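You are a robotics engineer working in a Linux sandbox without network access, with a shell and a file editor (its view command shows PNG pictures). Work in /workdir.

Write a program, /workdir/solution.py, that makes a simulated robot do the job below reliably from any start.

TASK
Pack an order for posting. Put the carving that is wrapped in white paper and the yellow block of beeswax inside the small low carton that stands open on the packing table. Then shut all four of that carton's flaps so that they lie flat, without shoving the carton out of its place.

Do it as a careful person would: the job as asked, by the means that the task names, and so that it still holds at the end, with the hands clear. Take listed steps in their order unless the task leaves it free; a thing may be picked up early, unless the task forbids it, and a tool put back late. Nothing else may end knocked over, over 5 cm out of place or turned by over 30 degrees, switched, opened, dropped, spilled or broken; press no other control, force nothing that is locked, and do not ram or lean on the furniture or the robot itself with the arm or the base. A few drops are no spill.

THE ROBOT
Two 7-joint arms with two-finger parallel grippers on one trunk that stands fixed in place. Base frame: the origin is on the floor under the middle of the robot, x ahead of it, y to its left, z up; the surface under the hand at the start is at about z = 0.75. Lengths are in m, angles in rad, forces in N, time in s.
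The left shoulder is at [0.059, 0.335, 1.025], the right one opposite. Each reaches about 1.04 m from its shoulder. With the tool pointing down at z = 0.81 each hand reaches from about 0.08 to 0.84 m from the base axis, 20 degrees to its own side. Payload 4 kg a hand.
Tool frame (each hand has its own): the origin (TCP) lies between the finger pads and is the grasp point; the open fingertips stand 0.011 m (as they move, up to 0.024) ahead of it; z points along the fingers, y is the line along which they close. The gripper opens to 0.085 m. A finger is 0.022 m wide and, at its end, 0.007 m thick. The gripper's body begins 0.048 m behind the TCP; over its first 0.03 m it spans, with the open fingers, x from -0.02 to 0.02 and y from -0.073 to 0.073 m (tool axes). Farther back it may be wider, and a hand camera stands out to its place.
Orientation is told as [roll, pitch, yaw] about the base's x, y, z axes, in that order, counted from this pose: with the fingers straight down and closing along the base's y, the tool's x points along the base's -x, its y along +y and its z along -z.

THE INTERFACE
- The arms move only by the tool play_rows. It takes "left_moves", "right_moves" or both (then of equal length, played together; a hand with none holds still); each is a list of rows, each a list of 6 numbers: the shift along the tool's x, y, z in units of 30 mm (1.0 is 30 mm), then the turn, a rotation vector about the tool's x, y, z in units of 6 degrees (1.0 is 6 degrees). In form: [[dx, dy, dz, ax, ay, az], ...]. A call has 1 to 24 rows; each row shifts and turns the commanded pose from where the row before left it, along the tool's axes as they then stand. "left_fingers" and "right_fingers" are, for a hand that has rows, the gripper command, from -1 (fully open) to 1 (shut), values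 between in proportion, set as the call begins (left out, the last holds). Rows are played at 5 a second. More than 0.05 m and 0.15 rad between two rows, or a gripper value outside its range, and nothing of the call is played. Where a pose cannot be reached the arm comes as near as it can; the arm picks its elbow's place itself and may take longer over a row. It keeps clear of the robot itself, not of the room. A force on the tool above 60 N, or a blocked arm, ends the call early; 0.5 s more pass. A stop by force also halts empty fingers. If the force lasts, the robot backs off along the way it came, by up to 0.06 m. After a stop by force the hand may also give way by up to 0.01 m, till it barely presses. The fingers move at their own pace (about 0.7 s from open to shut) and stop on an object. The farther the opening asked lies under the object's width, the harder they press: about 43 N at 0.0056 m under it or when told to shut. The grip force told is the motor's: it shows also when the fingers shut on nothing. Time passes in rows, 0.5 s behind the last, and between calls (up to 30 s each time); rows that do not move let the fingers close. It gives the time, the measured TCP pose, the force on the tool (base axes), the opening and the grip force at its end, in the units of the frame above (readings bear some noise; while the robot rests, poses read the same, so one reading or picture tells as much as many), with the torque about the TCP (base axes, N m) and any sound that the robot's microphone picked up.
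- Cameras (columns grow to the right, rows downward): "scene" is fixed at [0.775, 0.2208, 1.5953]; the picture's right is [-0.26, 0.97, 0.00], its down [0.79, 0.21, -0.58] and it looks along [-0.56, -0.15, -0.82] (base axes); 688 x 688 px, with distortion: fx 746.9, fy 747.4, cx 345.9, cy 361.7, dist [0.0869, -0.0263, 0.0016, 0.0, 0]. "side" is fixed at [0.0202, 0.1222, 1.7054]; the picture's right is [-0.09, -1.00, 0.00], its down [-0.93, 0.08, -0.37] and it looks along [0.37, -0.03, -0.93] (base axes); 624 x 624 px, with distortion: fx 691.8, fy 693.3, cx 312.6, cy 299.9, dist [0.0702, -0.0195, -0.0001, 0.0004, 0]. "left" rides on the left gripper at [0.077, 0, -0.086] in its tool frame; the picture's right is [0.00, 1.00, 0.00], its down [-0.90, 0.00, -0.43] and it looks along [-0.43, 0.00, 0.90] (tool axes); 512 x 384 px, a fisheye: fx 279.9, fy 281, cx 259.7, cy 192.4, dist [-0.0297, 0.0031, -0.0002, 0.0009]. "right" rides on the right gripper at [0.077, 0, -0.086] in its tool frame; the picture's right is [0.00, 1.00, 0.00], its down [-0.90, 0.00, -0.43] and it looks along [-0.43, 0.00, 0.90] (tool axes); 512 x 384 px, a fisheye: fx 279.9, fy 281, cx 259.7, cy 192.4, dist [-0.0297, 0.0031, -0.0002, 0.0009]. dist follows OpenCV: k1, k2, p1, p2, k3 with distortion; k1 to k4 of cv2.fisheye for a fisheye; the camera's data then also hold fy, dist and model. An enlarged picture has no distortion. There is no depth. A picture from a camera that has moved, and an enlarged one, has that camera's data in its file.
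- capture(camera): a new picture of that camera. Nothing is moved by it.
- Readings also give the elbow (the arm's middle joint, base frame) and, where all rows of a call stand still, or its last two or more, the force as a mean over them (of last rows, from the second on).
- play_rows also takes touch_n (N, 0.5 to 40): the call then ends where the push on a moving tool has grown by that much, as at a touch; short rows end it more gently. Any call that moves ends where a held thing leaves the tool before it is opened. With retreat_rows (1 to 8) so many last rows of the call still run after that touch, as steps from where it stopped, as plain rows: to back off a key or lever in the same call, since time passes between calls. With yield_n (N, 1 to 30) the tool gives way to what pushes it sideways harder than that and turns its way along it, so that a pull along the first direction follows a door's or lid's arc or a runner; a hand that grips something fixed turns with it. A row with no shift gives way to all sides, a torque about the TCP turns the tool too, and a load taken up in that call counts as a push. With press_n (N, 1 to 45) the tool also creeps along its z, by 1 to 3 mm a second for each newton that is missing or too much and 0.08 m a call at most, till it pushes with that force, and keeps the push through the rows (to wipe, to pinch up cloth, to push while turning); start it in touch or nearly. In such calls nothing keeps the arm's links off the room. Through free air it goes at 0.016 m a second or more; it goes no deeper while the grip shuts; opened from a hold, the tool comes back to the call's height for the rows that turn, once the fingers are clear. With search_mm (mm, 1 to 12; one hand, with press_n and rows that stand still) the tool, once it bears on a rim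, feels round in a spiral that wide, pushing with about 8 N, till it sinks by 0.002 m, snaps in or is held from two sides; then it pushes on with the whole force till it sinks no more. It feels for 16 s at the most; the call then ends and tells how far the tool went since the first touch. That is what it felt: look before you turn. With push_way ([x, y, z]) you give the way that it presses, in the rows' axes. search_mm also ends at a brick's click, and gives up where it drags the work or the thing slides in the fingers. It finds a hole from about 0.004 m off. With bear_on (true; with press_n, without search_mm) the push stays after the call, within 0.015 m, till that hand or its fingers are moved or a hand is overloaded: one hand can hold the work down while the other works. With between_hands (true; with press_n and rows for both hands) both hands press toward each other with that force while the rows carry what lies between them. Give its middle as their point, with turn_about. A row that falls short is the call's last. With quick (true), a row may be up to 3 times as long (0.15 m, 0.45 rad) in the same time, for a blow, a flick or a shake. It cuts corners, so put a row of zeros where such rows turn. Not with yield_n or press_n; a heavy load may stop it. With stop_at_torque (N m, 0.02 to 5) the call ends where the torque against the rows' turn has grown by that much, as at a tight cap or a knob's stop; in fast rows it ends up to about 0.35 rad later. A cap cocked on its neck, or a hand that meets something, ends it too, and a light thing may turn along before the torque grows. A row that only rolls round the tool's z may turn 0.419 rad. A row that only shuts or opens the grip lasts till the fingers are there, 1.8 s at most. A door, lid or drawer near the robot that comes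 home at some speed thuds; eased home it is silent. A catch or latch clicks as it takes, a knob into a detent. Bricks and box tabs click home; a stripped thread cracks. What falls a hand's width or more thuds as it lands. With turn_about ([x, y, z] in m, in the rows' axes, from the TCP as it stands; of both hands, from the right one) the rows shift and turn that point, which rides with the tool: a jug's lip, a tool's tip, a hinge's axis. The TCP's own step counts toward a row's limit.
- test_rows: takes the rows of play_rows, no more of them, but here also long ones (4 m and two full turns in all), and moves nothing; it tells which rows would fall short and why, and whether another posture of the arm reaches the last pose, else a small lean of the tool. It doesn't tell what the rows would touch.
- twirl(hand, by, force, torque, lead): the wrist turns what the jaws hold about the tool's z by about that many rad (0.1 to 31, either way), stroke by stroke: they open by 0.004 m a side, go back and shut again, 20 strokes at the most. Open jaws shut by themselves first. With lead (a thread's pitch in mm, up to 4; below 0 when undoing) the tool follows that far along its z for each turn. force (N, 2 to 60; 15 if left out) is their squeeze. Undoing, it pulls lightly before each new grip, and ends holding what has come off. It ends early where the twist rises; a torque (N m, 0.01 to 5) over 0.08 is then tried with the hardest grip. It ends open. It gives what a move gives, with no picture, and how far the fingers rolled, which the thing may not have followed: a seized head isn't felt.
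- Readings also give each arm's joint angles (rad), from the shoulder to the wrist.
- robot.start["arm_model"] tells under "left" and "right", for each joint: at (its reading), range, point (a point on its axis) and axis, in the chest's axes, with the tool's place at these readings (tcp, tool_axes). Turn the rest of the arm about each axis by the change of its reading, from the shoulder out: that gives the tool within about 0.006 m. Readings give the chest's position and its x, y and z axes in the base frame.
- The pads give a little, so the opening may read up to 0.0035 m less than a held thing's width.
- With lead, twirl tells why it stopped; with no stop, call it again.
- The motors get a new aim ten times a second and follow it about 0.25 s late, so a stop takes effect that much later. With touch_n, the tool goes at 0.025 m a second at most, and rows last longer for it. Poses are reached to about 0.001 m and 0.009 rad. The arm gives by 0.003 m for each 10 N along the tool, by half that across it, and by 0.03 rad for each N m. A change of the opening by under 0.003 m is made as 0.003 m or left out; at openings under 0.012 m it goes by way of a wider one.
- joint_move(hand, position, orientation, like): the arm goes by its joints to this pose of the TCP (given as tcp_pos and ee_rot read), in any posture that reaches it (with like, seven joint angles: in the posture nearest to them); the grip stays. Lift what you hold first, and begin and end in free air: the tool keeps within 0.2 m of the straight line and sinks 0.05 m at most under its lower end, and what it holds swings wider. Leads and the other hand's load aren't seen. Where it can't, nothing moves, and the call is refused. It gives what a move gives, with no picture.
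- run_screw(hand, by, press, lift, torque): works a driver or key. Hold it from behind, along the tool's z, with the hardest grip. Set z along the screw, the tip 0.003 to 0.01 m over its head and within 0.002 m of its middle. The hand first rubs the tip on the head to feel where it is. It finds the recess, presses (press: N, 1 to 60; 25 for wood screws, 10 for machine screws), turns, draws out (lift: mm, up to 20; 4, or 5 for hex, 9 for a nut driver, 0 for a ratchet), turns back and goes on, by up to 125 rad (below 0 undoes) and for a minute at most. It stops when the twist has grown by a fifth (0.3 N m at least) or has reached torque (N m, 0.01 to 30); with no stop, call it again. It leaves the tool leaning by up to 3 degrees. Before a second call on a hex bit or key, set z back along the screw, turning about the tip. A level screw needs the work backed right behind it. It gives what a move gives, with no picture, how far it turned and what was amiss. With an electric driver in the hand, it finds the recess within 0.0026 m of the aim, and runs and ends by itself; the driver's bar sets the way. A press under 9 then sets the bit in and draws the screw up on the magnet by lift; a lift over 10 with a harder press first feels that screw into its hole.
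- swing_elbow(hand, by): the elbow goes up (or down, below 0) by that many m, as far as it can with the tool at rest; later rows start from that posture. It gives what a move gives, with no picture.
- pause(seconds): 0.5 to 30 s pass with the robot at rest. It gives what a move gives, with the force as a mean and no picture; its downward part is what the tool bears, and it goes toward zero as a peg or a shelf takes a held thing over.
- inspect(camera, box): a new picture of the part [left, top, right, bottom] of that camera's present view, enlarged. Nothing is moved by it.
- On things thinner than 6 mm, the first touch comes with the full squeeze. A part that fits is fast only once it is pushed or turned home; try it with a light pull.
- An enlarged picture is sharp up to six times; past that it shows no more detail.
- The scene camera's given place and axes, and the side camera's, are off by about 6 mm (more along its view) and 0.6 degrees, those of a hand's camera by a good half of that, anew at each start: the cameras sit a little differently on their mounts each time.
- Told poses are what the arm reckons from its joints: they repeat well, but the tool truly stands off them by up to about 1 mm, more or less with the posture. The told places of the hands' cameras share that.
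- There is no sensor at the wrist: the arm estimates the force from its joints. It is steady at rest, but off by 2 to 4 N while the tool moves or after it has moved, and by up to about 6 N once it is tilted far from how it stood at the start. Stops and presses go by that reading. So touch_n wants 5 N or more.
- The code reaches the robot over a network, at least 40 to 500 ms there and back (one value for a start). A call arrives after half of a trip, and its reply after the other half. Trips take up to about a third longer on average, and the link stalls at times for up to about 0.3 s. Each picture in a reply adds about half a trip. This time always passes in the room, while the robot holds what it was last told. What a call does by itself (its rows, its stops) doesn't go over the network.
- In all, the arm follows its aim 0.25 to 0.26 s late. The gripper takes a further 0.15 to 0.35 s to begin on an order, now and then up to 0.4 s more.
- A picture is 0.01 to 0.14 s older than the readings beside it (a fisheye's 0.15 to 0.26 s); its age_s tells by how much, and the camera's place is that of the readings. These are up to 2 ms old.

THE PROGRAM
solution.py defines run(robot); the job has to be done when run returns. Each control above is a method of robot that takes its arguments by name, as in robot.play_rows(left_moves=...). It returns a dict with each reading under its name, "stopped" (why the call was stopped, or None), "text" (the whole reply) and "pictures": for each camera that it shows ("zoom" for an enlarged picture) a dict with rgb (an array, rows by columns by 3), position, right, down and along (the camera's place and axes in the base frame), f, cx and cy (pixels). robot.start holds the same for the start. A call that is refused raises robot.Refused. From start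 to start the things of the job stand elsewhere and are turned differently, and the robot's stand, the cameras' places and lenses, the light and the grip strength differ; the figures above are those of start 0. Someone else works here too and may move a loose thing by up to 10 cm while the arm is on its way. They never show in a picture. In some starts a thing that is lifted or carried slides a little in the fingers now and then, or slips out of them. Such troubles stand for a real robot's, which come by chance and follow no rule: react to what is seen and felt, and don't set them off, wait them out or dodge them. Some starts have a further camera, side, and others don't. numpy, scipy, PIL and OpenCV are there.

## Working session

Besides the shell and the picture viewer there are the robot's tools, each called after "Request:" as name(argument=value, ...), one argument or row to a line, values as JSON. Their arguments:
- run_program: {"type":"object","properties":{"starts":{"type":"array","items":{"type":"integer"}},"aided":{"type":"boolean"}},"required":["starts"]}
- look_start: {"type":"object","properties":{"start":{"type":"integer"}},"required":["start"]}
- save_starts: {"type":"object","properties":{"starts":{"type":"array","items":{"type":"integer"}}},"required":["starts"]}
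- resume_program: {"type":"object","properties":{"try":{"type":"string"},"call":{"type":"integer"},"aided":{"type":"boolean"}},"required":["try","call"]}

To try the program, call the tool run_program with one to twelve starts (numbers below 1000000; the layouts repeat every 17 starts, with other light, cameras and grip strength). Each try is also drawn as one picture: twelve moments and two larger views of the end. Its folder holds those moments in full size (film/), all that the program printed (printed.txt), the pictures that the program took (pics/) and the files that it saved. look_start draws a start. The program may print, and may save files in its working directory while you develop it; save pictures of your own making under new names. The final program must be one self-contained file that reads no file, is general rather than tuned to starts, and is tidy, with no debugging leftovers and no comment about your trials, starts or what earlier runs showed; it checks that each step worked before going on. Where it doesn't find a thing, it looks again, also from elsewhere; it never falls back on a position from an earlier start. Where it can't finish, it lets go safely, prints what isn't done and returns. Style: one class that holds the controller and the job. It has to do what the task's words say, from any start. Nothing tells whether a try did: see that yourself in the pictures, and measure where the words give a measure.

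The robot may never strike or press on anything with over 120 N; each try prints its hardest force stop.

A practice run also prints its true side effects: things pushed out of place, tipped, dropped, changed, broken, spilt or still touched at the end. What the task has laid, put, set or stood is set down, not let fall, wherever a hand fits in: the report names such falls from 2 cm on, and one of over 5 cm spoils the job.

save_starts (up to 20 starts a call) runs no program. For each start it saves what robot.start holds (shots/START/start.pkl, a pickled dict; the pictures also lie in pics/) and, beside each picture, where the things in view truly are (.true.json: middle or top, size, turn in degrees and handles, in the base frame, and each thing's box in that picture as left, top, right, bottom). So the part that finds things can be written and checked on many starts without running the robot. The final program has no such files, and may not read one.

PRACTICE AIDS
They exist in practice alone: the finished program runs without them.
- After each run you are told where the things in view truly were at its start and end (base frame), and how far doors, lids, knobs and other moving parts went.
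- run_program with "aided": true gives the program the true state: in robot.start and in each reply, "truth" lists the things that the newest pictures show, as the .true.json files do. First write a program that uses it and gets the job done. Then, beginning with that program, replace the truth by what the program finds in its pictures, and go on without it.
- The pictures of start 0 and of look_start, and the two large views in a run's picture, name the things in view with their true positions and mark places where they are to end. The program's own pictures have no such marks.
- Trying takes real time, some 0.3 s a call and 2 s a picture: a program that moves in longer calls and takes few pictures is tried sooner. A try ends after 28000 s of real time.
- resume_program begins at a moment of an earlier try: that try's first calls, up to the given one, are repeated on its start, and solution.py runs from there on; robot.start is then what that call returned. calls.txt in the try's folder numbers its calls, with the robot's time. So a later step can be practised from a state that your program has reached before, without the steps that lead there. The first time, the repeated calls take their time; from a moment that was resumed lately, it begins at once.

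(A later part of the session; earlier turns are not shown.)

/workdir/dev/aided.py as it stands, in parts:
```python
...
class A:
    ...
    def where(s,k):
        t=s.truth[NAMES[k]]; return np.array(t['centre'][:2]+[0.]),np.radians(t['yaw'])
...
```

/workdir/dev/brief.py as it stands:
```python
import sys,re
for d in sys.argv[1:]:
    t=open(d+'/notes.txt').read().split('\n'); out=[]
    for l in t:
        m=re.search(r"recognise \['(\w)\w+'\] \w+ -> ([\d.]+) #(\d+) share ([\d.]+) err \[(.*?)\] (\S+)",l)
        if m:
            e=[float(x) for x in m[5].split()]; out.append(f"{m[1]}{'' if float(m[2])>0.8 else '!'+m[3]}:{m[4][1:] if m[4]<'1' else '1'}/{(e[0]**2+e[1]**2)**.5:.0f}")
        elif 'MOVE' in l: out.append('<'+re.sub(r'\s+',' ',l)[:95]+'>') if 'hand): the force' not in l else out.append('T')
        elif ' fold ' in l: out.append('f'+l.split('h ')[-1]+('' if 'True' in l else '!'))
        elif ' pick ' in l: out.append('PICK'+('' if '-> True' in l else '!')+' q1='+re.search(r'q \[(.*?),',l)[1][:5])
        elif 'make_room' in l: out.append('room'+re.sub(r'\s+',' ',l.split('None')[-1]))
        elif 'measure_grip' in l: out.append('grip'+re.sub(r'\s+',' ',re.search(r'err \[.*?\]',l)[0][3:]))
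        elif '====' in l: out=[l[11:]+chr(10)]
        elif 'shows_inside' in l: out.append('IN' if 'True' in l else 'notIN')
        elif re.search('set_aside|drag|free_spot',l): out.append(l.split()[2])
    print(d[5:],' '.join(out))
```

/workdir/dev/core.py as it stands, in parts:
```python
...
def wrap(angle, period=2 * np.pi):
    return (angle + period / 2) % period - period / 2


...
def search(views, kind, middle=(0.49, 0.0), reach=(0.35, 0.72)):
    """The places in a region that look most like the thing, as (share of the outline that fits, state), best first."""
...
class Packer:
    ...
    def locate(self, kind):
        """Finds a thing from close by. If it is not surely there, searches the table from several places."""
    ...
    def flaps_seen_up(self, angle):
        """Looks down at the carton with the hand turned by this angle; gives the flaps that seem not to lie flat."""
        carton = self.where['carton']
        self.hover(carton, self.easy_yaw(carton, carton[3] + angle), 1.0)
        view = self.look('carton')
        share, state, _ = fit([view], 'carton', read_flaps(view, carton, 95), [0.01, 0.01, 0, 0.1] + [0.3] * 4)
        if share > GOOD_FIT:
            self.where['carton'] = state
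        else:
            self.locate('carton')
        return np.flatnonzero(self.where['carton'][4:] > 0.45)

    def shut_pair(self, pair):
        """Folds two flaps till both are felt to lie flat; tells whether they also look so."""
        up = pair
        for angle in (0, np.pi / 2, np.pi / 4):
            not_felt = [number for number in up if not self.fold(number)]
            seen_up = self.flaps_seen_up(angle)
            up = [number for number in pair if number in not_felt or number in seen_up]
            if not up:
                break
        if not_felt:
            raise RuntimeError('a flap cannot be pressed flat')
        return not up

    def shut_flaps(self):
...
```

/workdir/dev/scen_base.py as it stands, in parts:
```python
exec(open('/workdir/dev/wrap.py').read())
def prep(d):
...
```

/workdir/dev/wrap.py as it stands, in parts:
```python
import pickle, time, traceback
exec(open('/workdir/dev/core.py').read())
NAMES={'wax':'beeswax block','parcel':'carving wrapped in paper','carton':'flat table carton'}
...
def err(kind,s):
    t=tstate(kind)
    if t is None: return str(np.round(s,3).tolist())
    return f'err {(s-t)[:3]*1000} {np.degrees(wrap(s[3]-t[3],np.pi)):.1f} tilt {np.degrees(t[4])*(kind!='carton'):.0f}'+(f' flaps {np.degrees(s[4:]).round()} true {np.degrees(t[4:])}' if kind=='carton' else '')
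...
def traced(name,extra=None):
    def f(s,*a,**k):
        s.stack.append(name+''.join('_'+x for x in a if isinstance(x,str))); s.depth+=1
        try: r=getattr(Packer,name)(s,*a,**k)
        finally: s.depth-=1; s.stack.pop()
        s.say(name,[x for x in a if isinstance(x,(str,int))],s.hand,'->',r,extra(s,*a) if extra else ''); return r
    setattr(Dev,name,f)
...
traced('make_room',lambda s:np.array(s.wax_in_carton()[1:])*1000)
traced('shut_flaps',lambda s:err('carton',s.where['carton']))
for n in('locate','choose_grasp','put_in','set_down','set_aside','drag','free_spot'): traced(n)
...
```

```bash
cd /workdir; python3 - <<'E'
p='/workdir/dev/core.py'; s=open(p).read()
def rep(a,b):
    global s
    assert s.count(a)==1,(s.count(a),a)
    s=s.replace(a,b)
rep("""            self.where['carton'] = state
        else:
            self.locate('carton')
        return np.flatnonzero""","""            self.where['carton'] = state
        return np.flatnonzero""")
rep("""            seen_up = self.flaps_seen_up(angle)
""","""            if not_felt:
                self.locate('carton')
            seen_up = self.flaps_seen_up(angle)
""")
open(p,'w').write(s)
p='/workdir/dev/wrap.py'; s=open(p).read()
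rep("traced('shut_flaps'","traced('flaps_seen_up',lambda s,a:err('carton',s.where['carton']))\ntraced('shut_flaps'")
open(p,'w').write(s)
p='/workdir/dev/brief.py'; s=open(p).read()
rep("        elif 'shows_inside' in l: out.append('IN' if 'True' in l else 'notIN')","        elif 'flaps_seen_up' in l: out.append('up'+re.search(r'-> (\\[.*?\\])',l)[1]+re.sub(r'\\s+',' ',re.search(r'err (\\[.*?\\])',l)[1]))")
open(p,'w').write(s)
E
cp dev/wrap.py solution.py
```

```text
(no output)
```

Request:
run_program(
  starts=[102,119,136,153,120],
  aided=true,
)

```text
start 102: the program ran to its end; ended at 238 s after 103 calls; force stops 0; side effects: none; picture: runs/022_start102/film.png
truly, at the start (base frame, m): carving wrapped in paper middle [0.299, -0.065, 0.766], turned 88.0 degrees; flat table carton top [0.425, 0.07, 0.753], turned -3.0 degrees; beeswax block middle [0.438, 0.402, 0.762], turned 38.0 degrees; flat table carton first short flap middle [0.322, 0.075, 0.841], turned to 110.0 degrees (shut 0.0, open 110.0); flat table carton second short flap middle [0.528, 0.065, 0.841], turned to 110.0 degrees (shut 0.0, open 110.0); flat table carton front long flap middle [0.422, 0.012, 0.846], turned to 110.0 degrees (shut 0.0, open 110.0); flat table carton back long flap middle [0.428, 0.128, 0.846], turned to 110.0 degrees (shut 0.0, open 110.0); tall table carton back long flap middle [0.613, 0.341, 0.899], turned to -0.0 degrees (shut 0.0, open 110.0); tall table carton first short flap middle [0.62, 0.287, 0.894], turned to -0.0 degrees (shut 0.0, open 110.0); tall table carton second short flap middle [0.662, 0.365, 0.894], turned to -0.0 degrees (shut 0.0, open 110.0); tall table carton front long flap middle [0.669, 0.311, 0.899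], turned to -0.0 degrees (shut 0.0, open 110.0); tall table carton middle [0.641, 0.326, 0.821], turned 61.0 degrees; flat table carton middle [0.425, 0.07, 0.783], turned -3.0 degrees
truly, at the end (base frame, m): carving wrapped in paper middle [0.451, 0.068, 0.77], turned 177.0 degrees; flat table carton top [0.425, 0.07, 0.753], turned -3.0 degrees; beeswax block middle [0.36, 0.073, 0.766], turned -92.0 degrees; flat table carton first short flap middle [0.354, 0.074, 0.818], turned to -0.0 degrees (shut 0.0, open 110.0); flat table carton second short flap middle [0.496, 0.067, 0.818], turned to -0.0 degrees (shut 0.0, open 110.0); flat table carton front long flap middle [0.424, 0.044, 0.823], turned to -0.0 degrees (shut 0.0, open 110.0); flat table carton back long flap middle [0.427, 0.096, 0.823], turned to -0.0 degrees (shut 0.0, open 110.0); tall table carton back long flap middle [0.613, 0.341, 0.899], turned to -0.0 degrees (shut 0.0, open 110.0); tall table carton first short flap middle [0.62, 0.287, 0.894], turned to -0.0 degrees (shut 0.0, open 110.0); tall table carton front long flap middle [0.669, 0.311, 0.899], turned to -0.0 degrees (shut 0.0, open 110.0); tall table carton middle [0.641, 0.326, 0.821], turned 61.0 degrees; pale pink wrapping sheet middle [0.704, -0.461, 0.764], its own corners [[0.769, -0.585, 0.764], [0.795, -0.357, 0.776], [0.638, -0.338, 0.781], [0.613, -0.565, 0.75]], 100% lying open
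truly, parts that move: flat table carton first short flap turns from 0 (shut) to 110 (open) degrees: 110 at the start, -0 to 110.1 on the way, -0 at the end; flat table carton second short flap turns from 0 (shut) to 110 (open) degrees: 110 at the start, -0 to 110 on the way, -0 at the end; flat table carton front long flap turns from 0 (shut) to 110 (open) degrees: 110 at the start, -0 to 152.1 on the way, -0 at the end; flat table carton back long flap turns from 0 (shut) to 110 (open) degrees: 110 at the start, -0 to 149.9 on the way, -0 at the end; tall table carton back long flap turns from 0 (shut) to 110 (open) degrees: -0 at the start, -0 to -0 on the way, -0 at the end; tall table carton first short flap turns from 0 (shut) to 110 (open) degrees: -0 at the start, -0 to -0 on the way, -0 at the end; tall table carton second short flap turns from 0 (shut) to 110 (open) degrees: -0 at the start, -0 to -0 on the way, -0 at the end; tall table carton front long flap turns from 0 (shut) to 110 (open) degrees: -0 at the start, -0 to -0 on the way, -0 at the end
The beeswax and the carving are in the carton, and its four flaps are shut.

start 119: the program ran to its end; ended at 297 s after 115 calls; force stops 0; side effects: wrapped carving was dropped, not set down; carving wrapped in paper was let fall 13 cm into its place; picture: runs/022_start119/film.png
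truly, at the start (base frame, m): carving wrapped in paper middle [0.299, -0.065, 0.766], turned 88.0 degrees; flat table carton top [0.425, 0.07, 0.753], turned -3.0 degrees; beeswax block middle [0.438, 0.402, 0.762], turned 38.0 degrees; flat table carton first short flap middle [0.322, 0.075, 0.841], turned to 110.0 degrees (shut 0.0, open 110.0); flat table carton second short flap middle [0.528, 0.065, 0.841], turned to 110.0 degrees (shut 0.0, open 110.0); flat table carton front long flap middle [0.422, 0.012, 0.846], turned to 110.0 degrees (shut 0.0, open 110.0); flat table carton back long flap middle [0.428, 0.128, 0.846], turned to 110.0 degrees (shut 0.0, open 110.0); tall table carton back long flap middle [0.613, 0.341, 0.899], turned to -0.0 degrees (shut 0.0, open 110.0); tall table carton second short flap middle [0.662, 0.365, 0.894], turned to -0.0 degrees (shut 0.0, open 110.0); tall table carton first short flap middle [0.62, 0.287, 0.894], turned to -0.0 degrees (shut 0.0, open 110.0); tall table carton front long flap middle [0.669, 0.311, 0.899], turned to -0.0 degrees (shut 0.0, open 110.0); tall table carton middle [0.641, 0.326, 0.821], turned 61.0 degrees; flat table carton middle [0.425, 0.07, 0.783], turned -3.0 degrees; dark red pen middle [0.627, 0.113, 0.757], turned 78.0 degrees; white wrapping sheet middle [0.747, -0.069, 0.751], its own corners [[0.817, -0.309, 0.751], [0.936, 0.094, 0.751], [0.677, 0.171, 0.752], [0.558, -0.232, 0.75]], 100% lying open; white wrapping sheet middle [0.756, -0.078, 0.751], its own corners [[0.836, -0.314, 0.751], [0.938, 0.093, 0.751], [0.676, 0.158, 0.751], [0.574, -0.249, 0.75]], 100% lying open
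truly, at the end (base frame, m): carving wrapped in paper middle [0.44, 0.078, 0.783], turned -3.0 degrees; flat table carton top [0.425, 0.07, 0.753], turned -3.0 degrees; beeswax block middle [0.361, 0.074, 0.766], turned -91.0 degrees; flat table carton first short flap middle [0.354, 0.074, 0.818], turned to -0.0 degrees (shut 0.0, open 110.0); flat table carton second short flap middle [0.496, 0.067, 0.818], turned to -0.0 degrees (shut 0.0, open 110.0); flat table carton front long flap middle [0.424, 0.044, 0.823], turned to -0.0 degrees (shut 0.0, open 110.0); flat table carton back long flap middle [0.426, 0.096, 0.823], turned to -0.0 degrees (shut 0.0, open 110.0); tall table carton back long flap middle [0.613, 0.341, 0.899], turned to -0.0 degrees (shut 0.0, open 110.0); tall table carton second short flap middle [0.662, 0.365, 0.894], turned to -0.0 degrees (shut 0.0, open 110.0); tall table carton first short flap middle [0.62, 0.287, 0.894], turned to -0.0 degrees (shut 0.0, open 110.0); tall table carton front long flap middle [0.669, 0.311, 0.899], turned to -0.0 degrees (shut 0.0, open 110.0); tall table carton middle [0.641, 0.326, 0.821], turned 61.0 degrees; pale pink wrapping sheet middle [0.704, -0.461, 0.764], its own corners [[0.769, -0.585, 0.764], [0.795, -0.357, 0.776], [0.638, -0.338, 0.781], [0.613, -0.565, 0.75]], 100% lying open; pale pink wrapping sheet middle [0.682, -0.43, 0.755], its own corners [[0.803, -0.499, 0.751], [0.793, -0.343, 0.763], [0.562, -0.361, 0.758], [0.572, -0.515, 0.756]], 100% lying open
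truly, parts that move: flat table carton first short flap turns from 0 (shut) to 110 (open) degrees: 110 at the start, -0 to 110 on the way, -0 at the end; flat table carton second short flap turns from 0 (shut) to 110 (open) degrees: 110 at the start, -0 to 110 on the way, -0 at the end; flat table carton front long flap turns from 0 (shut) to 110 (open) degrees: 110 at the start, -0 to 110.7 on the way, -0 at the end; flat table carton back long flap turns from 0 (shut) to 110 (open) degrees: 110 at the start, -0 to 110.1 on the way, -0 at the end; tall table carton back long flap turns from 0 (shut) to 110 (open) degrees: -0 at the start, -0 to -0 on the way, -0 at the end; tall table carton second short flap turns from 0 (shut) to 110 (open) degrees: -0 at the start, -0 to -0 on the way, -0 at the end; tall table carton first short flap turns from 0 (shut) to 110 (open) degrees: -0 at the start, -0 to -0 on the way, -0 at the end; tall table carton front long flap turns from 0 (shut) to 110 (open) degrees: -0 at the start, -0 to -0 on the way, -0 at the end
The beeswax and the carving are in the carton, and its four flaps are shut.

start 136: the program ran to its end; ended at 243 s after 104 calls; force stops 0; side effects: none; picture: runs/022_start136/film.png
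truly, at the start (base frame, m): carving wrapped in paper middle [0.299, -0.065, 0.766], turned 88.0 degrees; flat table carton top [0.425, 0.07, 0.753], turned -3.0 degrees; beeswax block middle [0.438, 0.402, 0.762], turned 38.0 degrees; flat table carton first short flap middle [0.322, 0.075, 0.841], turned to 110.0 degrees (shut 0.0, open 110.0); flat table carton second short flap middle [0.528, 0.065, 0.841], turned to 110.0 degrees (shut 0.0, open 110.0); flat table carton front long flap middle [0.422, 0.012, 0.846], turned to 110.0 degrees (shut 0.0, open 110.0); flat table carton back long flap middle [0.428, 0.128, 0.846], turned to 110.0 degrees (shut 0.0, open 110.0); tall table carton back long flap middle [0.613, 0.342, 0.899], turned to -0.0 degrees (shut 0.0, open 110.0); tall table carton first short flap middle [0.62, 0.287, 0.894], turned to -0.0 degrees (shut 0.0, open 110.0); tall table carton front long flap middle [0.669, 0.311, 0.899], turned to -0.0 degrees (shut 0.0, open 110.0); tall table carton second short flap middle [0.662, 0.366, 0.894], turned to -0.0 degrees (shut 0.0, open 110.0); tall table carton middle [0.641, 0.326, 0.821], turned 62.0 degrees; flat table carton middle [0.425, 0.07, 0.783], turned -3.0 degrees; dark red pen middle [0.627, 0.113, 0.757], turned 78.0 degrees
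truly, at the end (base frame, m): carving wrapped in paper middle [0.449, 0.072, 0.77], turned 177.0 degrees; flat table carton top [0.425, 0.071, 0.753], turned -3.0 degrees; beeswax block middle [0.359, 0.074, 0.766], turned -92.0 degrees; flat table carton first short flap middle [0.354, 0.074, 0.818], turned to -0.0 degrees (shut 0.0, open 110.0); flat table carton second short flap middle [0.496, 0.067, 0.818], turned to -0.0 degrees (shut 0.0, open 110.0); flat table carton front long flap middle [0.424, 0.045, 0.823], turned to -0.0 degrees (shut 0.0, open 110.0); flat table carton back long flap middle [0.426, 0.097, 0.823], turned to -0.0 degrees (shut 0.0, open 110.0); tall table carton back long flap middle [0.613, 0.342, 0.899], turned to -0.0 degrees (shut 0.0, open 110.0); tall table carton second short flap middle [0.662, 0.366, 0.894], turned to -0.0 degrees (shut 0.0, open 110.0); tall table carton first short flap middle [0.62, 0.287, 0.894], turned to -0.0 degrees (shut 0.0, open 110.0); tall table carton front long flap middle [0.669, 0.311, 0.899], turned to -0.0 degrees (shut 0.0, open 110.0); tall table carton middle [0.641, 0.326, 0.821], turned 62.0 degrees; pale pink wrapping sheet middle [0.704, -0.46, 0.764], its own corners [[0.769, -0.585, 0.764], [0.795, -0.356, 0.776], [0.638, -0.338, 0.781], [0.613, -0.565, 0.75]], 100% lying open; pale pink wrapping sheet middle [0.682, -0.43, 0.755], its own corners [[0.803, -0.499, 0.751], [0.793, -0.342, 0.763], [0.563, -0.361, 0.758], [0.573, -0.515, 0.756]], 100% lying open
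truly, parts that move: flat table carton first short flap turns from 0 (shut) to 110 (open) degrees: 110 at the start, -0 to 110 on the way, -0 at the end; flat table carton second short flap turns from 0 (shut) to 110 (open) degrees: 110 at the start, -0 to 110 on the way, -0 at the end; flat table carton front long flap turns from 0 (shut) to 110 (open) degrees: 110 at the start, -0 to 140.7 on the way, -0 at the end; flat table carton back long flap turns from 0 (shut) to 110 (open) degrees: 110 at the start, -0 to 154.1 on the way, -0 at the end; tall table carton back long flap turns from 0 (shut) to 110 (open) degrees: -0 at the start, -0 to -0 on the way, -0 at the end; tall table carton first short flap turns from 0 (shut) to 110 (open) degrees: -0 at the start, -0 to -0 on the way, -0 at the end; tall table carton front long flap turns from 0 (shut) to 110 (open) degrees: -0 at the start, -0 to -0 on the way, -0 at the end; tall table carton second short flap turns from 0 (shut) to 110 (open) degrees: -0 at the start, -0 to -0 on the way, -0 at the end
The beeswax and the carving are in the carton, and its four flaps are shut.

start 153: the program ran to its end; ended at 283 s after 120 calls; force stops 0; side effects: none; picture: runs/022_start153/film.png
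truly, at the start (base frame, m): carving wrapped in paper middle [0.299, -0.065, 0.766], turned 88.0 degrees; flat table carton top [0.425, 0.07, 0.753], turned -3.0 degrees; beeswax block middle [0.438, 0.402, 0.762], turned 38.0 degrees; flat table carton first short flap middle [0.322, 0.075, 0.841], turned to 110.0 degrees (shut 0.0, open 110.0); flat table carton second short flap middle [0.528, 0.065, 0.841], turned to 110.0 degrees (shut 0.0, open 110.0); flat table carton front long flap middle [0.422, 0.012, 0.846], turned to 110.0 degrees (shut 0.0, open 110.0); flat table carton back long flap middle [0.428, 0.128, 0.846], turned to 110.0 degrees (shut 0.0, open 110.0); tall table carton back long flap middle [0.613, 0.341, 0.899], turned to -0.0 degrees (shut 0.0, open 110.0); tall table carton first short flap middle [0.62, 0.287, 0.894], turned to -0.0 degrees (shut 0.0, open 110.0); tall table carton front long flap middle [0.669, 0.311, 0.899], turned to -0.0 degrees (shut 0.0, open 110.0); tall table carton second short flap middle [0.662, 0.365, 0.894], turned to -0.0 degrees (shut 0.0, open 110.0); flat table carton middle [0.425, 0.07, 0.783], turned -3.0 degrees; tall table carton middle [0.641, 0.326, 0.821], turned 61.0 degrees; dark red pen middle [0.627, 0.113, 0.757], turned 78.0 degrees
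truly, at the end (base frame, m): carving wrapped in paper middle [0.299, -0.065, 0.766], turned 88.0 degrees; flat table carton top [0.425, 0.07, 0.753], turned -3.0 degrees; beeswax block middle [0.52, 0.367, 0.762], turned 38.0 degrees; flat table carton first short flap middle [0.322, 0.075, 0.841], turned to 110.0 degrees (shut 0.0, open 110.0); flat table carton second short flap middle [0.528, 0.065, 0.841], turned to 110.0 degrees (shut 0.0, open 110.0); flat table carton front long flap middle [0.422, 0.012, 0.846], turned to 110.0 degrees (shut 0.0, open 110.0); flat table carton back long flap middle [0.428, 0.128, 0.846], turned to 110.0 degrees (shut 0.0, open 110.0); tall table carton back long flap middle [0.616, 0.339, 0.899], turned to -0.0 degrees (shut 0.0, open 110.0); tall table carton second short flap middle [0.665, 0.363, 0.894], turned to -0.0 degrees (shut 0.0, open 110.0); tall table carton first short flap middle [0.623, 0.284, 0.894], turned to -0.0 degrees (shut 0.0, open 110.0); tall table carton front long flap middle [0.673, 0.309, 0.899], turned to -0.0 degrees (shut 0.0, open 110.0); tall table carton middle [0.644, 0.324, 0.821], turned 62.0 degrees; pale pink wrapping sheet middle [0.704, -0.461, 0.764], its own corners [[0.769, -0.585, 0.764], [0.795, -0.357, 0.776], [0.638, -0.338, 0.781], [0.613, -0.565, 0.75]], 100% lying open; pale pink wrapping sheet middle [0.682, -0.43, 0.755], its own corners [[0.803, -0.499, 0.751], [0.793, -0.343, 0.763], [0.562, -0.361, 0.758], [0.572, -0.515, 0.756]], 100% lying open
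truly, parts that move: flat table carton first short flap turns from 0 (shut) to 110 (open) degrees: 110 at the start, 110 to 110 on the way, 110 at the end; flat table carton second short flap turns from 0 (shut) to 110 (open) degrees: 110 at the start, 110 to 110 on the way, 110 at the end; flat table carton front long flap turns from 0 (shut) to 110 (open) degrees: 110 at the start, 110 to 110 on the way, 110 at the end; flat table carton back long flap turns from 0 (shut) to 110 (open) degrees: 110 at the start, 110 to 110 on the way, 110 at the end; tall table carton back long flap turns from 0 (shut) to 110 (open) degrees: -0 at the start, -0 to -0 on the way, -0 at the end; tall table carton first short flap turns from 0 (shut) to 110 (open) degrees: -0 at the start, -0 to -0 on the way, -0 at the end; tall table carton front long flap turns from 0 (shut) to 110 (open) degrees: -0 at the start, -0 to -0 on the way, -0 at the end; tall table carton second short flap turns from 0 (shut) to 110 (open) degrees: -0 at the start, -0 to -0 on the way, -0 at the end
Stopped: the wax could not be got into the carton. Not done: put the beeswax into the carton; put the carving into the carton; shut the flaps.

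start 120: the program ran to its end; ended at 197 s after 84 calls; force stops 0; side effects: none; picture: runs/022_start120/film.png
truly, at the start (base frame, m): carving wrapped in paper middle [0.57, -0.169, 0.766], turned 82.0 degrees; flat table carton top [0.427, 0.085, 0.753], turned -13.0 degrees; beeswax block middle [0.434, 0.475, 0.762], turned -44.0 degrees; flat table carton first short flap middle [0.326, 0.108, 0.841], turned to 110.0 degrees (shut 0.0, open 110.0); flat table carton second short flap middle [0.528, 0.062, 0.841], turned to 110.0 degrees (shut 0.0, open 110.0); flat table carton front long flap middle [0.414, 0.028, 0.846], turned to 110.0 degrees (shut 0.0, open 110.0); flat table carton back long flap middle [0.44, 0.142, 0.846], turned to 110.0 degrees (shut 0.0, open 110.0); tall table carton first short flap middle [0.67, 0.337, 0.894], turned to -0.0 degrees (shut 0.0, open 110.0); tall table carton back long flap middle [0.663, 0.392, 0.899], turned to -0.0 degrees (shut 0.0, open 110.0); tall table carton front long flap middle [0.719, 0.361, 0.899], turned to -0.0 degrees (shut 0.0, open 110.0); tall table carton second short flap middle [0.712, 0.416, 0.894], turned to -0.0 degrees (shut 0.0, open 110.0); flat table carton middle [0.427, 0.085, 0.783], turned -13.0 degrees; tall table carton middle [0.691, 0.376, 0.821], turned 62.0 degrees; dark red pen middle [0.677, 0.163, 0.757], turned 78.0 degrees
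truly, at the end (base frame, m): carving wrapped in paper middle [0.453, 0.079, 0.77], turned -13.0 degrees; flat table carton top [0.427, 0.086, 0.753], turned -13.0 degrees; beeswax block middle [0.364, 0.101, 0.766], turned -102.0 degrees; flat table carton first short flap middle [0.358, 0.101, 0.818], turned to -0.0 degrees (shut 0.0, open 110.0); flat table carton second short flap middle [0.496, 0.07, 0.818], turned to -0.0 degrees (shut 0.0, open 110.0); flat table carton front long flap middle [0.421, 0.06, 0.823], turned to -0.0 degrees (shut 0.0, open 110.0); flat table carton back long flap middle [0.433, 0.111, 0.823], turned to -0.0 degrees (shut 0.0, open 110.0); tall table carton back long flap middle [0.663, 0.392, 0.899], turned to -0.0 degrees (shut 0.0, open 110.0); tall table carton second short flap middle [0.712, 0.416, 0.894], turned to -0.0 degrees (shut 0.0, open 110.0); tall table carton first short flap middle [0.67, 0.337, 0.894], turned to -0.0 degrees (shut 0.0, open 110.0); tall table carton front long flap middle [0.719, 0.361, 0.899], turned to -0.0 degrees (shut 0.0, open 110.0); tall table carton middle [0.691, 0.376, 0.821], turned 62.0 degrees
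truly, parts that move: flat table carton first short flap turns from 0 (shut) to 110 (open) degrees: 110 at the start, -0 to 110 on the way, -0 at the end; flat table carton second short flap turns from 0 (shut) to 110 (open) degrees: 110 at the start, -0 to 110 on the way, -0 at the end; flat table carton front long flap turns from 0 (shut) to 110 (open) degrees: 110 at the start, -0 to 152.5 on the way, -0 at the end; flat table carton back long flap turns from 0 (shut) to 110 (open) degrees: 110 at the start, -0 to 148 on the way, -0 at the end; tall table carton first short flap turns from 0 (shut) to 110 (open) degrees: -0 at the start, -0 to -0 on the way, -0 at the end; tall table carton back long flap turns from 0 (shut) to 110 (open) degrees: -0 at the start, -0 to -0 on the way, -0 at the end; tall table carton front long flap turns from 0 (shut) to 110 (open) degrees: -0 at the start, -0 to -0 on the way, -0 at the end; tall table carton second short flap turns from 0 (shut) to 110 (open) degrees: -0 at the start, -0 to -0 on the way, -0 at the end
The beeswax and the carving are in the carton, and its four flaps are shut.
```

```bash
cd /workdir; python3 dev/brief.py runs/022_* | cut -c1-1500; echo; grep -n "parcel" runs/022_start119/notes.txt | cut -c1-210; grep -n MOVE runs/022_start119/notes.txt | head -3 | cut -c1-250; sed -n 48,62p runs/022_start119/calls.txt | tr '\n' ';'
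```

```text
022_start102 c:.82/8 w:.98/2 w:.98/1 T PICK! q1=-0.34 c:.91/1 w!11:1/2 w:1/2 w:1/1 PICK q1=-0.57 grip [ 0.6 -1.6 0.8] T w:.90/1 w:.92/1 room [65.2 39.9] c:.48/5 p:.92/1 p:.96/1 PICK q1=0.869 grip [-0.1 0. 0.2] p:.87/0 c!23:.80/1 T f1.5 T f1.9 up[0 2 3][-0.5 0.2 0. ] < 87 194.1 MOVE short [0.494, 0.067, 0.838] [0.5 0.2 5.4] None [-0.4, -1.9, 7.9] ([0.628, 0.855,> f1.4 < 88 195.5 MOVE short [0.495, 0.067, 0.945] [ 0.2 -0.5 -4.2] None [-0.6, 0.1, -0.4] ([0.628, 0.7> up[2 3][-0.1 0.1 0. ] T f1.6 T f1.5 up[0][2.1 0.1 0. ]
022_start119 c:.87/3 w:.95/0 w:.99/1 PICK q1=-0.42 grip [0.2 0.2 1.8] w:.85/1 w:.87/2 room [63.6 37.8] c:.60/5 p:.94/1 p:.96/1 < 48 129.2 MOVE short [0.299, -0.065, 0.945] [ -0.4 0.5 -47.6] stopped in row 4 (right hand): th> PICK! q1=0.916 c:.82/1 p:.95/1 p!19:.95/1 PICK! q1=0.831 c:.90/2 p:1/1 free_spot drag PICK! q1=0.216 c:.87/1 p:.94/0 p:.92/1 PICK q1=0.731 < 84 219.0 MOVE short [0.453, 0.069, 0.945] [-8.8 -2.3 -0.2] stopped in row 12 (right hand): the> p!25:.69/2 c:.83/1 T f2.6 T f2.5 up[2 3][ 1. -0.7 0. ] T f2.1 T f2.3 up[][2.1 0.2 0. ]
022_start120 c:.30/4 w:1/1 w:1/0 PICK q1=-0.83 grip [-0.8 -0.7 1.1] w:.85/1 w:.87/1 room [64.1 39.1] c:.40/3 p:.98/1 p:.97/1 PICK q1=0.056 grip [0.1 0.3 0.1] p:.86/1 c:.91/2 T f2.0 T f2.0 up[2 3][-0.9 -0.2 0. ] T f1.7 T f1.6 up[][-2.5 -0.1 0. ]
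022_start136 c:.75/4 w:.98/2 w:1/2 < 17 46.9 MOVE short [0.437, 0.401, 0.945] [ -0. -0.1 -41.1] stopped in row 4 (left hand): the h> PICK! q1=-0.43 c:.92/1 w:.97/1 w:.95/2 PICK q1=-0.45 grip [-0.4 0.4 1.7] w:.84/1 w:.84/1 room [65.7 40.3] c:.80/1 p:.95/3 p:.98/2 PICK q1=0.892 grip [ 1.4 -0.4 0.5] p:.86/2 c:.85/2 T f1.9 T f2.0 up[0 2 3][1.2 1.9 0. ] T f2.3 up[2 3][1.4 1.9 0. ] T f2.0 T f1.8 up[0][2.7 1.9 0. ]
022_start153 c!7:.76/5 w:1/2 w!9:.85/2 PICK! q1=-0.36 c:.88/1 w:1/2 T PICK! q1=-0.27 c:.90/2 w:.97/1 T PICK! q1=-0.67 c:.88/1 w:1/2 free_spot T drag PICK! q1=-0.48 c:.86/2 w:.83/1 T PICK! q1=-0.22 c:.89/2 w:.94/1 T PICK! q1=-0.64 c:.89/2 w:.83/1 free_spot T drag PICK! q1=-0.44 c:.86/1 w:.86/1 T PICK! q1=-0.19 c:.88/1 w:1/2 T PICK! q1=-0.61 c:.88/1 w:.91/1 free_spot T drag PICK! q1=-0.39 c:.87/1 w:.92/1 T PICK! q1=-0.14 c:.90/1 w:.98/1 T PICK! q1=-0.57 c:.89/1 w:.88/2 free_spot T drag PICK! q1=-0.36 c:.87/1 w:.82/1 T PICK! q1=-0.13

18: 41 108.8   recognise ['parcel'] right -> 0.9534883499145508 #15 share 0.94 err [0.5 0.6 0. ] -0.3 tilt 0
19: 41 108.8  locate ['parcel'] right -> None 
20: 41 108.8   choose_grasp ['parcel'] right -> (np.float64(0.0), np.float64(1.5314849553376202)) 
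21: 45 121.7   recognise ['parcel'] right -> 0.9520577788352966 #16 share 0.96 err [ 0.  -0.6  0. ] -0.2 tilt 0
23: 50 132.2  pick ['parcel'] right -> False None w 0.0308 q [0.916, 0.236, 0.101, 1.943, -0.028, 0.969, -2.41]
27: 54 139.8   recognise ['parcel'] right -> 0.9767441749572754 #18 share 0.95 err [ 1. -0.  0.] 0.6 tilt 0
28: 54 139.8  locate ['parcel'] right -> None 
29: 54 139.8   choose_grasp ['parcel'] right -> (np.float64(0.0), np.float64(1.5643585353608789)) 
30: 58 152.9   recognise ['parcel'] right -> 0.0 #19 share 0.95 err [-0.8  0.5  0. ] -0.1 tilt 0
31: 58 152.9  pick ['parcel'] right -> False None w 0.0712 q [0.831, 0.428, -0.024, 2.107, 0.016, 0.607, -2.445]
35: 64 166.7   recognise ['parcel'] left -> 1.0 #21 share 1.00 err [1.3 0.1 0. ] 0.7 tilt 0
36: 64 166.7  locate ['parcel'] left -> None 
37: 64 166.7   choose_grasp ['parcel'] left -> None 
38: 64 166.7   free_spot ['parcel'] left -> [ 0.2 -0.   0.8  0. ] 
39: 70 184.5   drag ['parcel'] left -> None 
40: 70 184.5  pick ['parcel'] left -> False None w 0.0 q [0.216, 0.766, -1.468, 1.854, 0.796, 1.297, 1.232]
44: 76 200.1   recognise ['parcel'] right -> 0.9534883499145508 #23 share 0.94 err [-0.   0.5  0. ] 0.1 tilt 0
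45: 76 200.1  locate ['parcel'] right -> None 
46: 76 200.1   choose_grasp ['parcel'] right -> (np.float64(0.0), np.float64(4.679789643813031)) 
47: 80 208.2   recognise ['parcel'] right -> 0.9418604373931885 #24 share 0.92 err [1.  0.1 0. ] 0.1 tilt 0
48: 83 216.0  pick ['parcel'] right -> True ('parcel', np.float64(0.0), np.float64(0.03500000000000003)) w 0.05 q [0.731, 0.297, -0.428, 1.892, 0.141, 0.984, 0.316]
50: 85 220.6  put_in ['parcel'] right -> None 
51: 87 221.9   recognise ['parcel'] right -> 0.6993381977081299 #25 share 0.69 err [-0.4 -1.8 -4. ] 1.9 tilt 13
52: 87 221.9  locate ['parcel'] right -> None 
22: 48 129.2   MOVE short [0.299, -0.065, 0.945] [ -0.4   0.5 -47.6] stopped in row 4 (right hand): the held  [1.7, -0.2, -1.1] 
49: 84 219.0   MOVE short [0.453, 0.069, 0.945] [-8.8 -2.3 -0.2] stopped in row 12 (right hand): the held [-0.2, -0.6, 0.5] 
56: 94 238.7    MOVE short [0.496, 0.067, 0.838] [0.9 0.6 6.6] stopped in row 5 (right hand): the force [1.8, -0.1, 1.2] 
48 129.2 s play_rows;49 130.8 s play_rows;50 132.2 s play_rows;51 135.7 s play_rows;52 136.1 s capture;53 139.8 s play_rows;54 140.2 s capture;55 142.0 s play_rows;56 147.6 s play_rows;57 152.9 s play_rows;58 153.3 s capture;59 155.2 s play_rows;60 159.0 s play_rows;61 162.6 s play_rows;62 163.0 s capture;
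```

```bash
cd /workdir; grep -vE "carton" runs/022_start153/notes.txt | head -48 | cut -c1-190
```

```text
 10  36.6   recognise ['wax'] left -> 1.0 #8 share 1.00 err [ 0.3 -1.8  0. ] -0.2 tilt 0
 10  36.6  locate ['wax'] left -> None 
 10  36.6   choose_grasp ['wax'] left -> (np.float64(0.0), np.float64(3.801469495233338)) 
 14  44.8   recognise ['wax'] left -> 0.0 #9 share 0.85 err [ 0.2 -1.6  0. ] -0.0 tilt 0
 14  44.8  pick ['wax'] left -> False None w 0.0745 q [-0.368, 0.494, -0.248, 2.007, 0.194, 0.66, -0.665]
 19  52.7   recognise ['wax'] left -> 1.0 #11 share 1.00 err [-0.9 -2.   0. ] 0.5 tilt 0
 19  52.7  locate ['wax'] left -> None 
 19  52.7   choose_grasp ['wax'] left -> (np.float64(0.0), np.float64(3.813478507702247)) 
 22  59.6   MOVE short [0.519, 0.365, 0.84] [ 0.3  0.3 29.9] stopped in row 3 (left hand): the force  [-0.9, -1.7, 0.4] 
 22  59.6  pick ['wax'] left -> False None w 0.0745 q [-0.276, 0.572, -0.286, 1.721, 0.195, 0.869, -0.766]
 27  66.5   recognise ['wax'] left -> 0.9696969985961914 #13 share 0.97 err [ 0.6 -1.1  0. ] 0.3 tilt 0
 27  66.5  locate ['wax'] left -> None 
 27  66.5   choose_grasp ['wax'] left -> (np.float64(0.0), np.float64(0.6692852095014573)) 
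 30  77.7   MOVE short [0.521, 0.366, 0.84] [-0.3 -0.1 30.3] stopped in row 3 (left hand): the force  [-0.6, -1.1, 0.7] 
 30  77.7  pick ['wax'] left -> False None w 0.0745 q [-0.674, 0.796, -1.0, 1.693, 0.744, 1.08, 1.909]
 35  86.7   recognise ['wax'] left -> 1.0 #15 share 1.00 err [-0.5 -1.8  0. ] 0.4 tilt 0
 35  86.7  locate ['wax'] left -> None 
 35  86.7   choose_grasp ['wax'] left -> None 
 35  86.7   free_spot ['wax'] left -> [0.5 0.3 0.8 0. ] 
 38  98.8    MOVE short [0.52, 0.365, 0.798] [ 0.8  0.1 19. ] stopped in row 4 (left hand): the force  [0.4, -0.8, 1.0] 
 39 100.5   drag ['wax'] left -> None 
 39 100.5  pick ['wax'] left -> False None w 0.0 q [-0.48, 0.538, -0.623, 1.59, 0.337, 1.126, 0.679]
 43 106.2   recognise ['wax'] left -> 0.8333333134651184 #17 share 0.83 err [-0.3 -1.4  0. ] 0.5 tilt 0
 43 106.2  locate ['wax'] left -> None 
 43 106.2   choose_grasp ['wax'] left -> (np.float64(0.0), np.float64(3.813408595951479)) 
 46 114.0   MOVE short [0.52, 0.366, 0.84] [ 0.7  0.1 30.1] stopped in row 3 (left hand): the force  [-1.7, -1.8, 1.2] 
 46 114.0  pick ['wax'] left -> False None w 0.0749 q [-0.227, 0.569, -0.216, 1.714, 0.147, 0.873, -0.719]
 51 121.3   recognise ['wax'] left -> 0.939393937587738 #19 share 0.94 err [-0.2 -1.1  0. ] 0.4 tilt 0
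 51 121.3  locate ['wax'] left -> None 
 51 121.3   choose_grasp ['wax'] left -> (np.float64(0.0), np.float64(0.669517770910402)) 
 54 132.7   MOVE short [0.52, 0.366, 0.84] [ 0.1 -0.8 29.2] stopped in row 3 (left hand): the force  [-0.7, -2.7, 0.3] 
 54 132.7  pick ['wax'] left -> False None w 0.0749 q [-0.649, 0.761, -0.937, 1.707, 0.696, 1.033, 1.943]
 59 141.7   recognise ['wax'] left -> 0.8316876888275146 #21 share 0.83 err [ 0.4 -1.1  0. ] -0.2 tilt 0
 59 141.7  locate ['wax'] left -> None 
 59 141.7   choose_grasp ['wax'] left -> None 
 59 141.7   free_spot ['wax'] left -> [0.5 0.3 0.8 0. ] 
 62 153.8    MOVE short [0.52, 0.366, 0.798] [ 0.8 -0.6 18.9] stopped in row 4 (left hand): the force  [0.9, -2.7, 1.7] 
 63 155.5   drag ['wax'] left -> None 
 63 155.5  pick ['wax'] left -> False None w 0.0 q [-0.44, 0.527, -0.562, 1.587, 0.307, 1.121, 0.714]
 67 161.1   recognise ['wax'] left -> 0.8333333134651184 #23 share 0.86 err [ 0.6 -1.1  0. ] -0.2 tilt 0
 67 161.1  locate ['wax'] left -> None 
 67 161.1   choose_grasp ['wax'] left -> (np.float64(0.0), np.float64(3.8016473268905333)) 
 70 169.0   MOVE short [0.521, 0.366, 0.84] [ 0.   0.7 29.3] stopped in row 3 (left hand): the force  [-1.0, -2.1, -0.5] 
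 70 169.0  pick ['wax'] left -> False None w 0.0737 q [-0.197, 0.565, -0.166, 1.714, 0.11, 0.869, -0.675]
 75 176.1   recognise ['wax'] left -> 0.9958028793334961 #25 share 1.00 err [-0.6 -1.9  0. ] 0.4 tilt 0
 75 176.1  locate ['wax'] left -> None 
 75 176.1   choose_grasp ['wax'] left -> (np.float64(0.0), np.float64(0.6703629249038261)) 
 78 187.6   MOVE short [0.519, 0.365, 0.84] [ 0.1 -0.2 28.4] stopped in row 3 (left hand): the force  [-1.2, -1.6, -1.3] 
```

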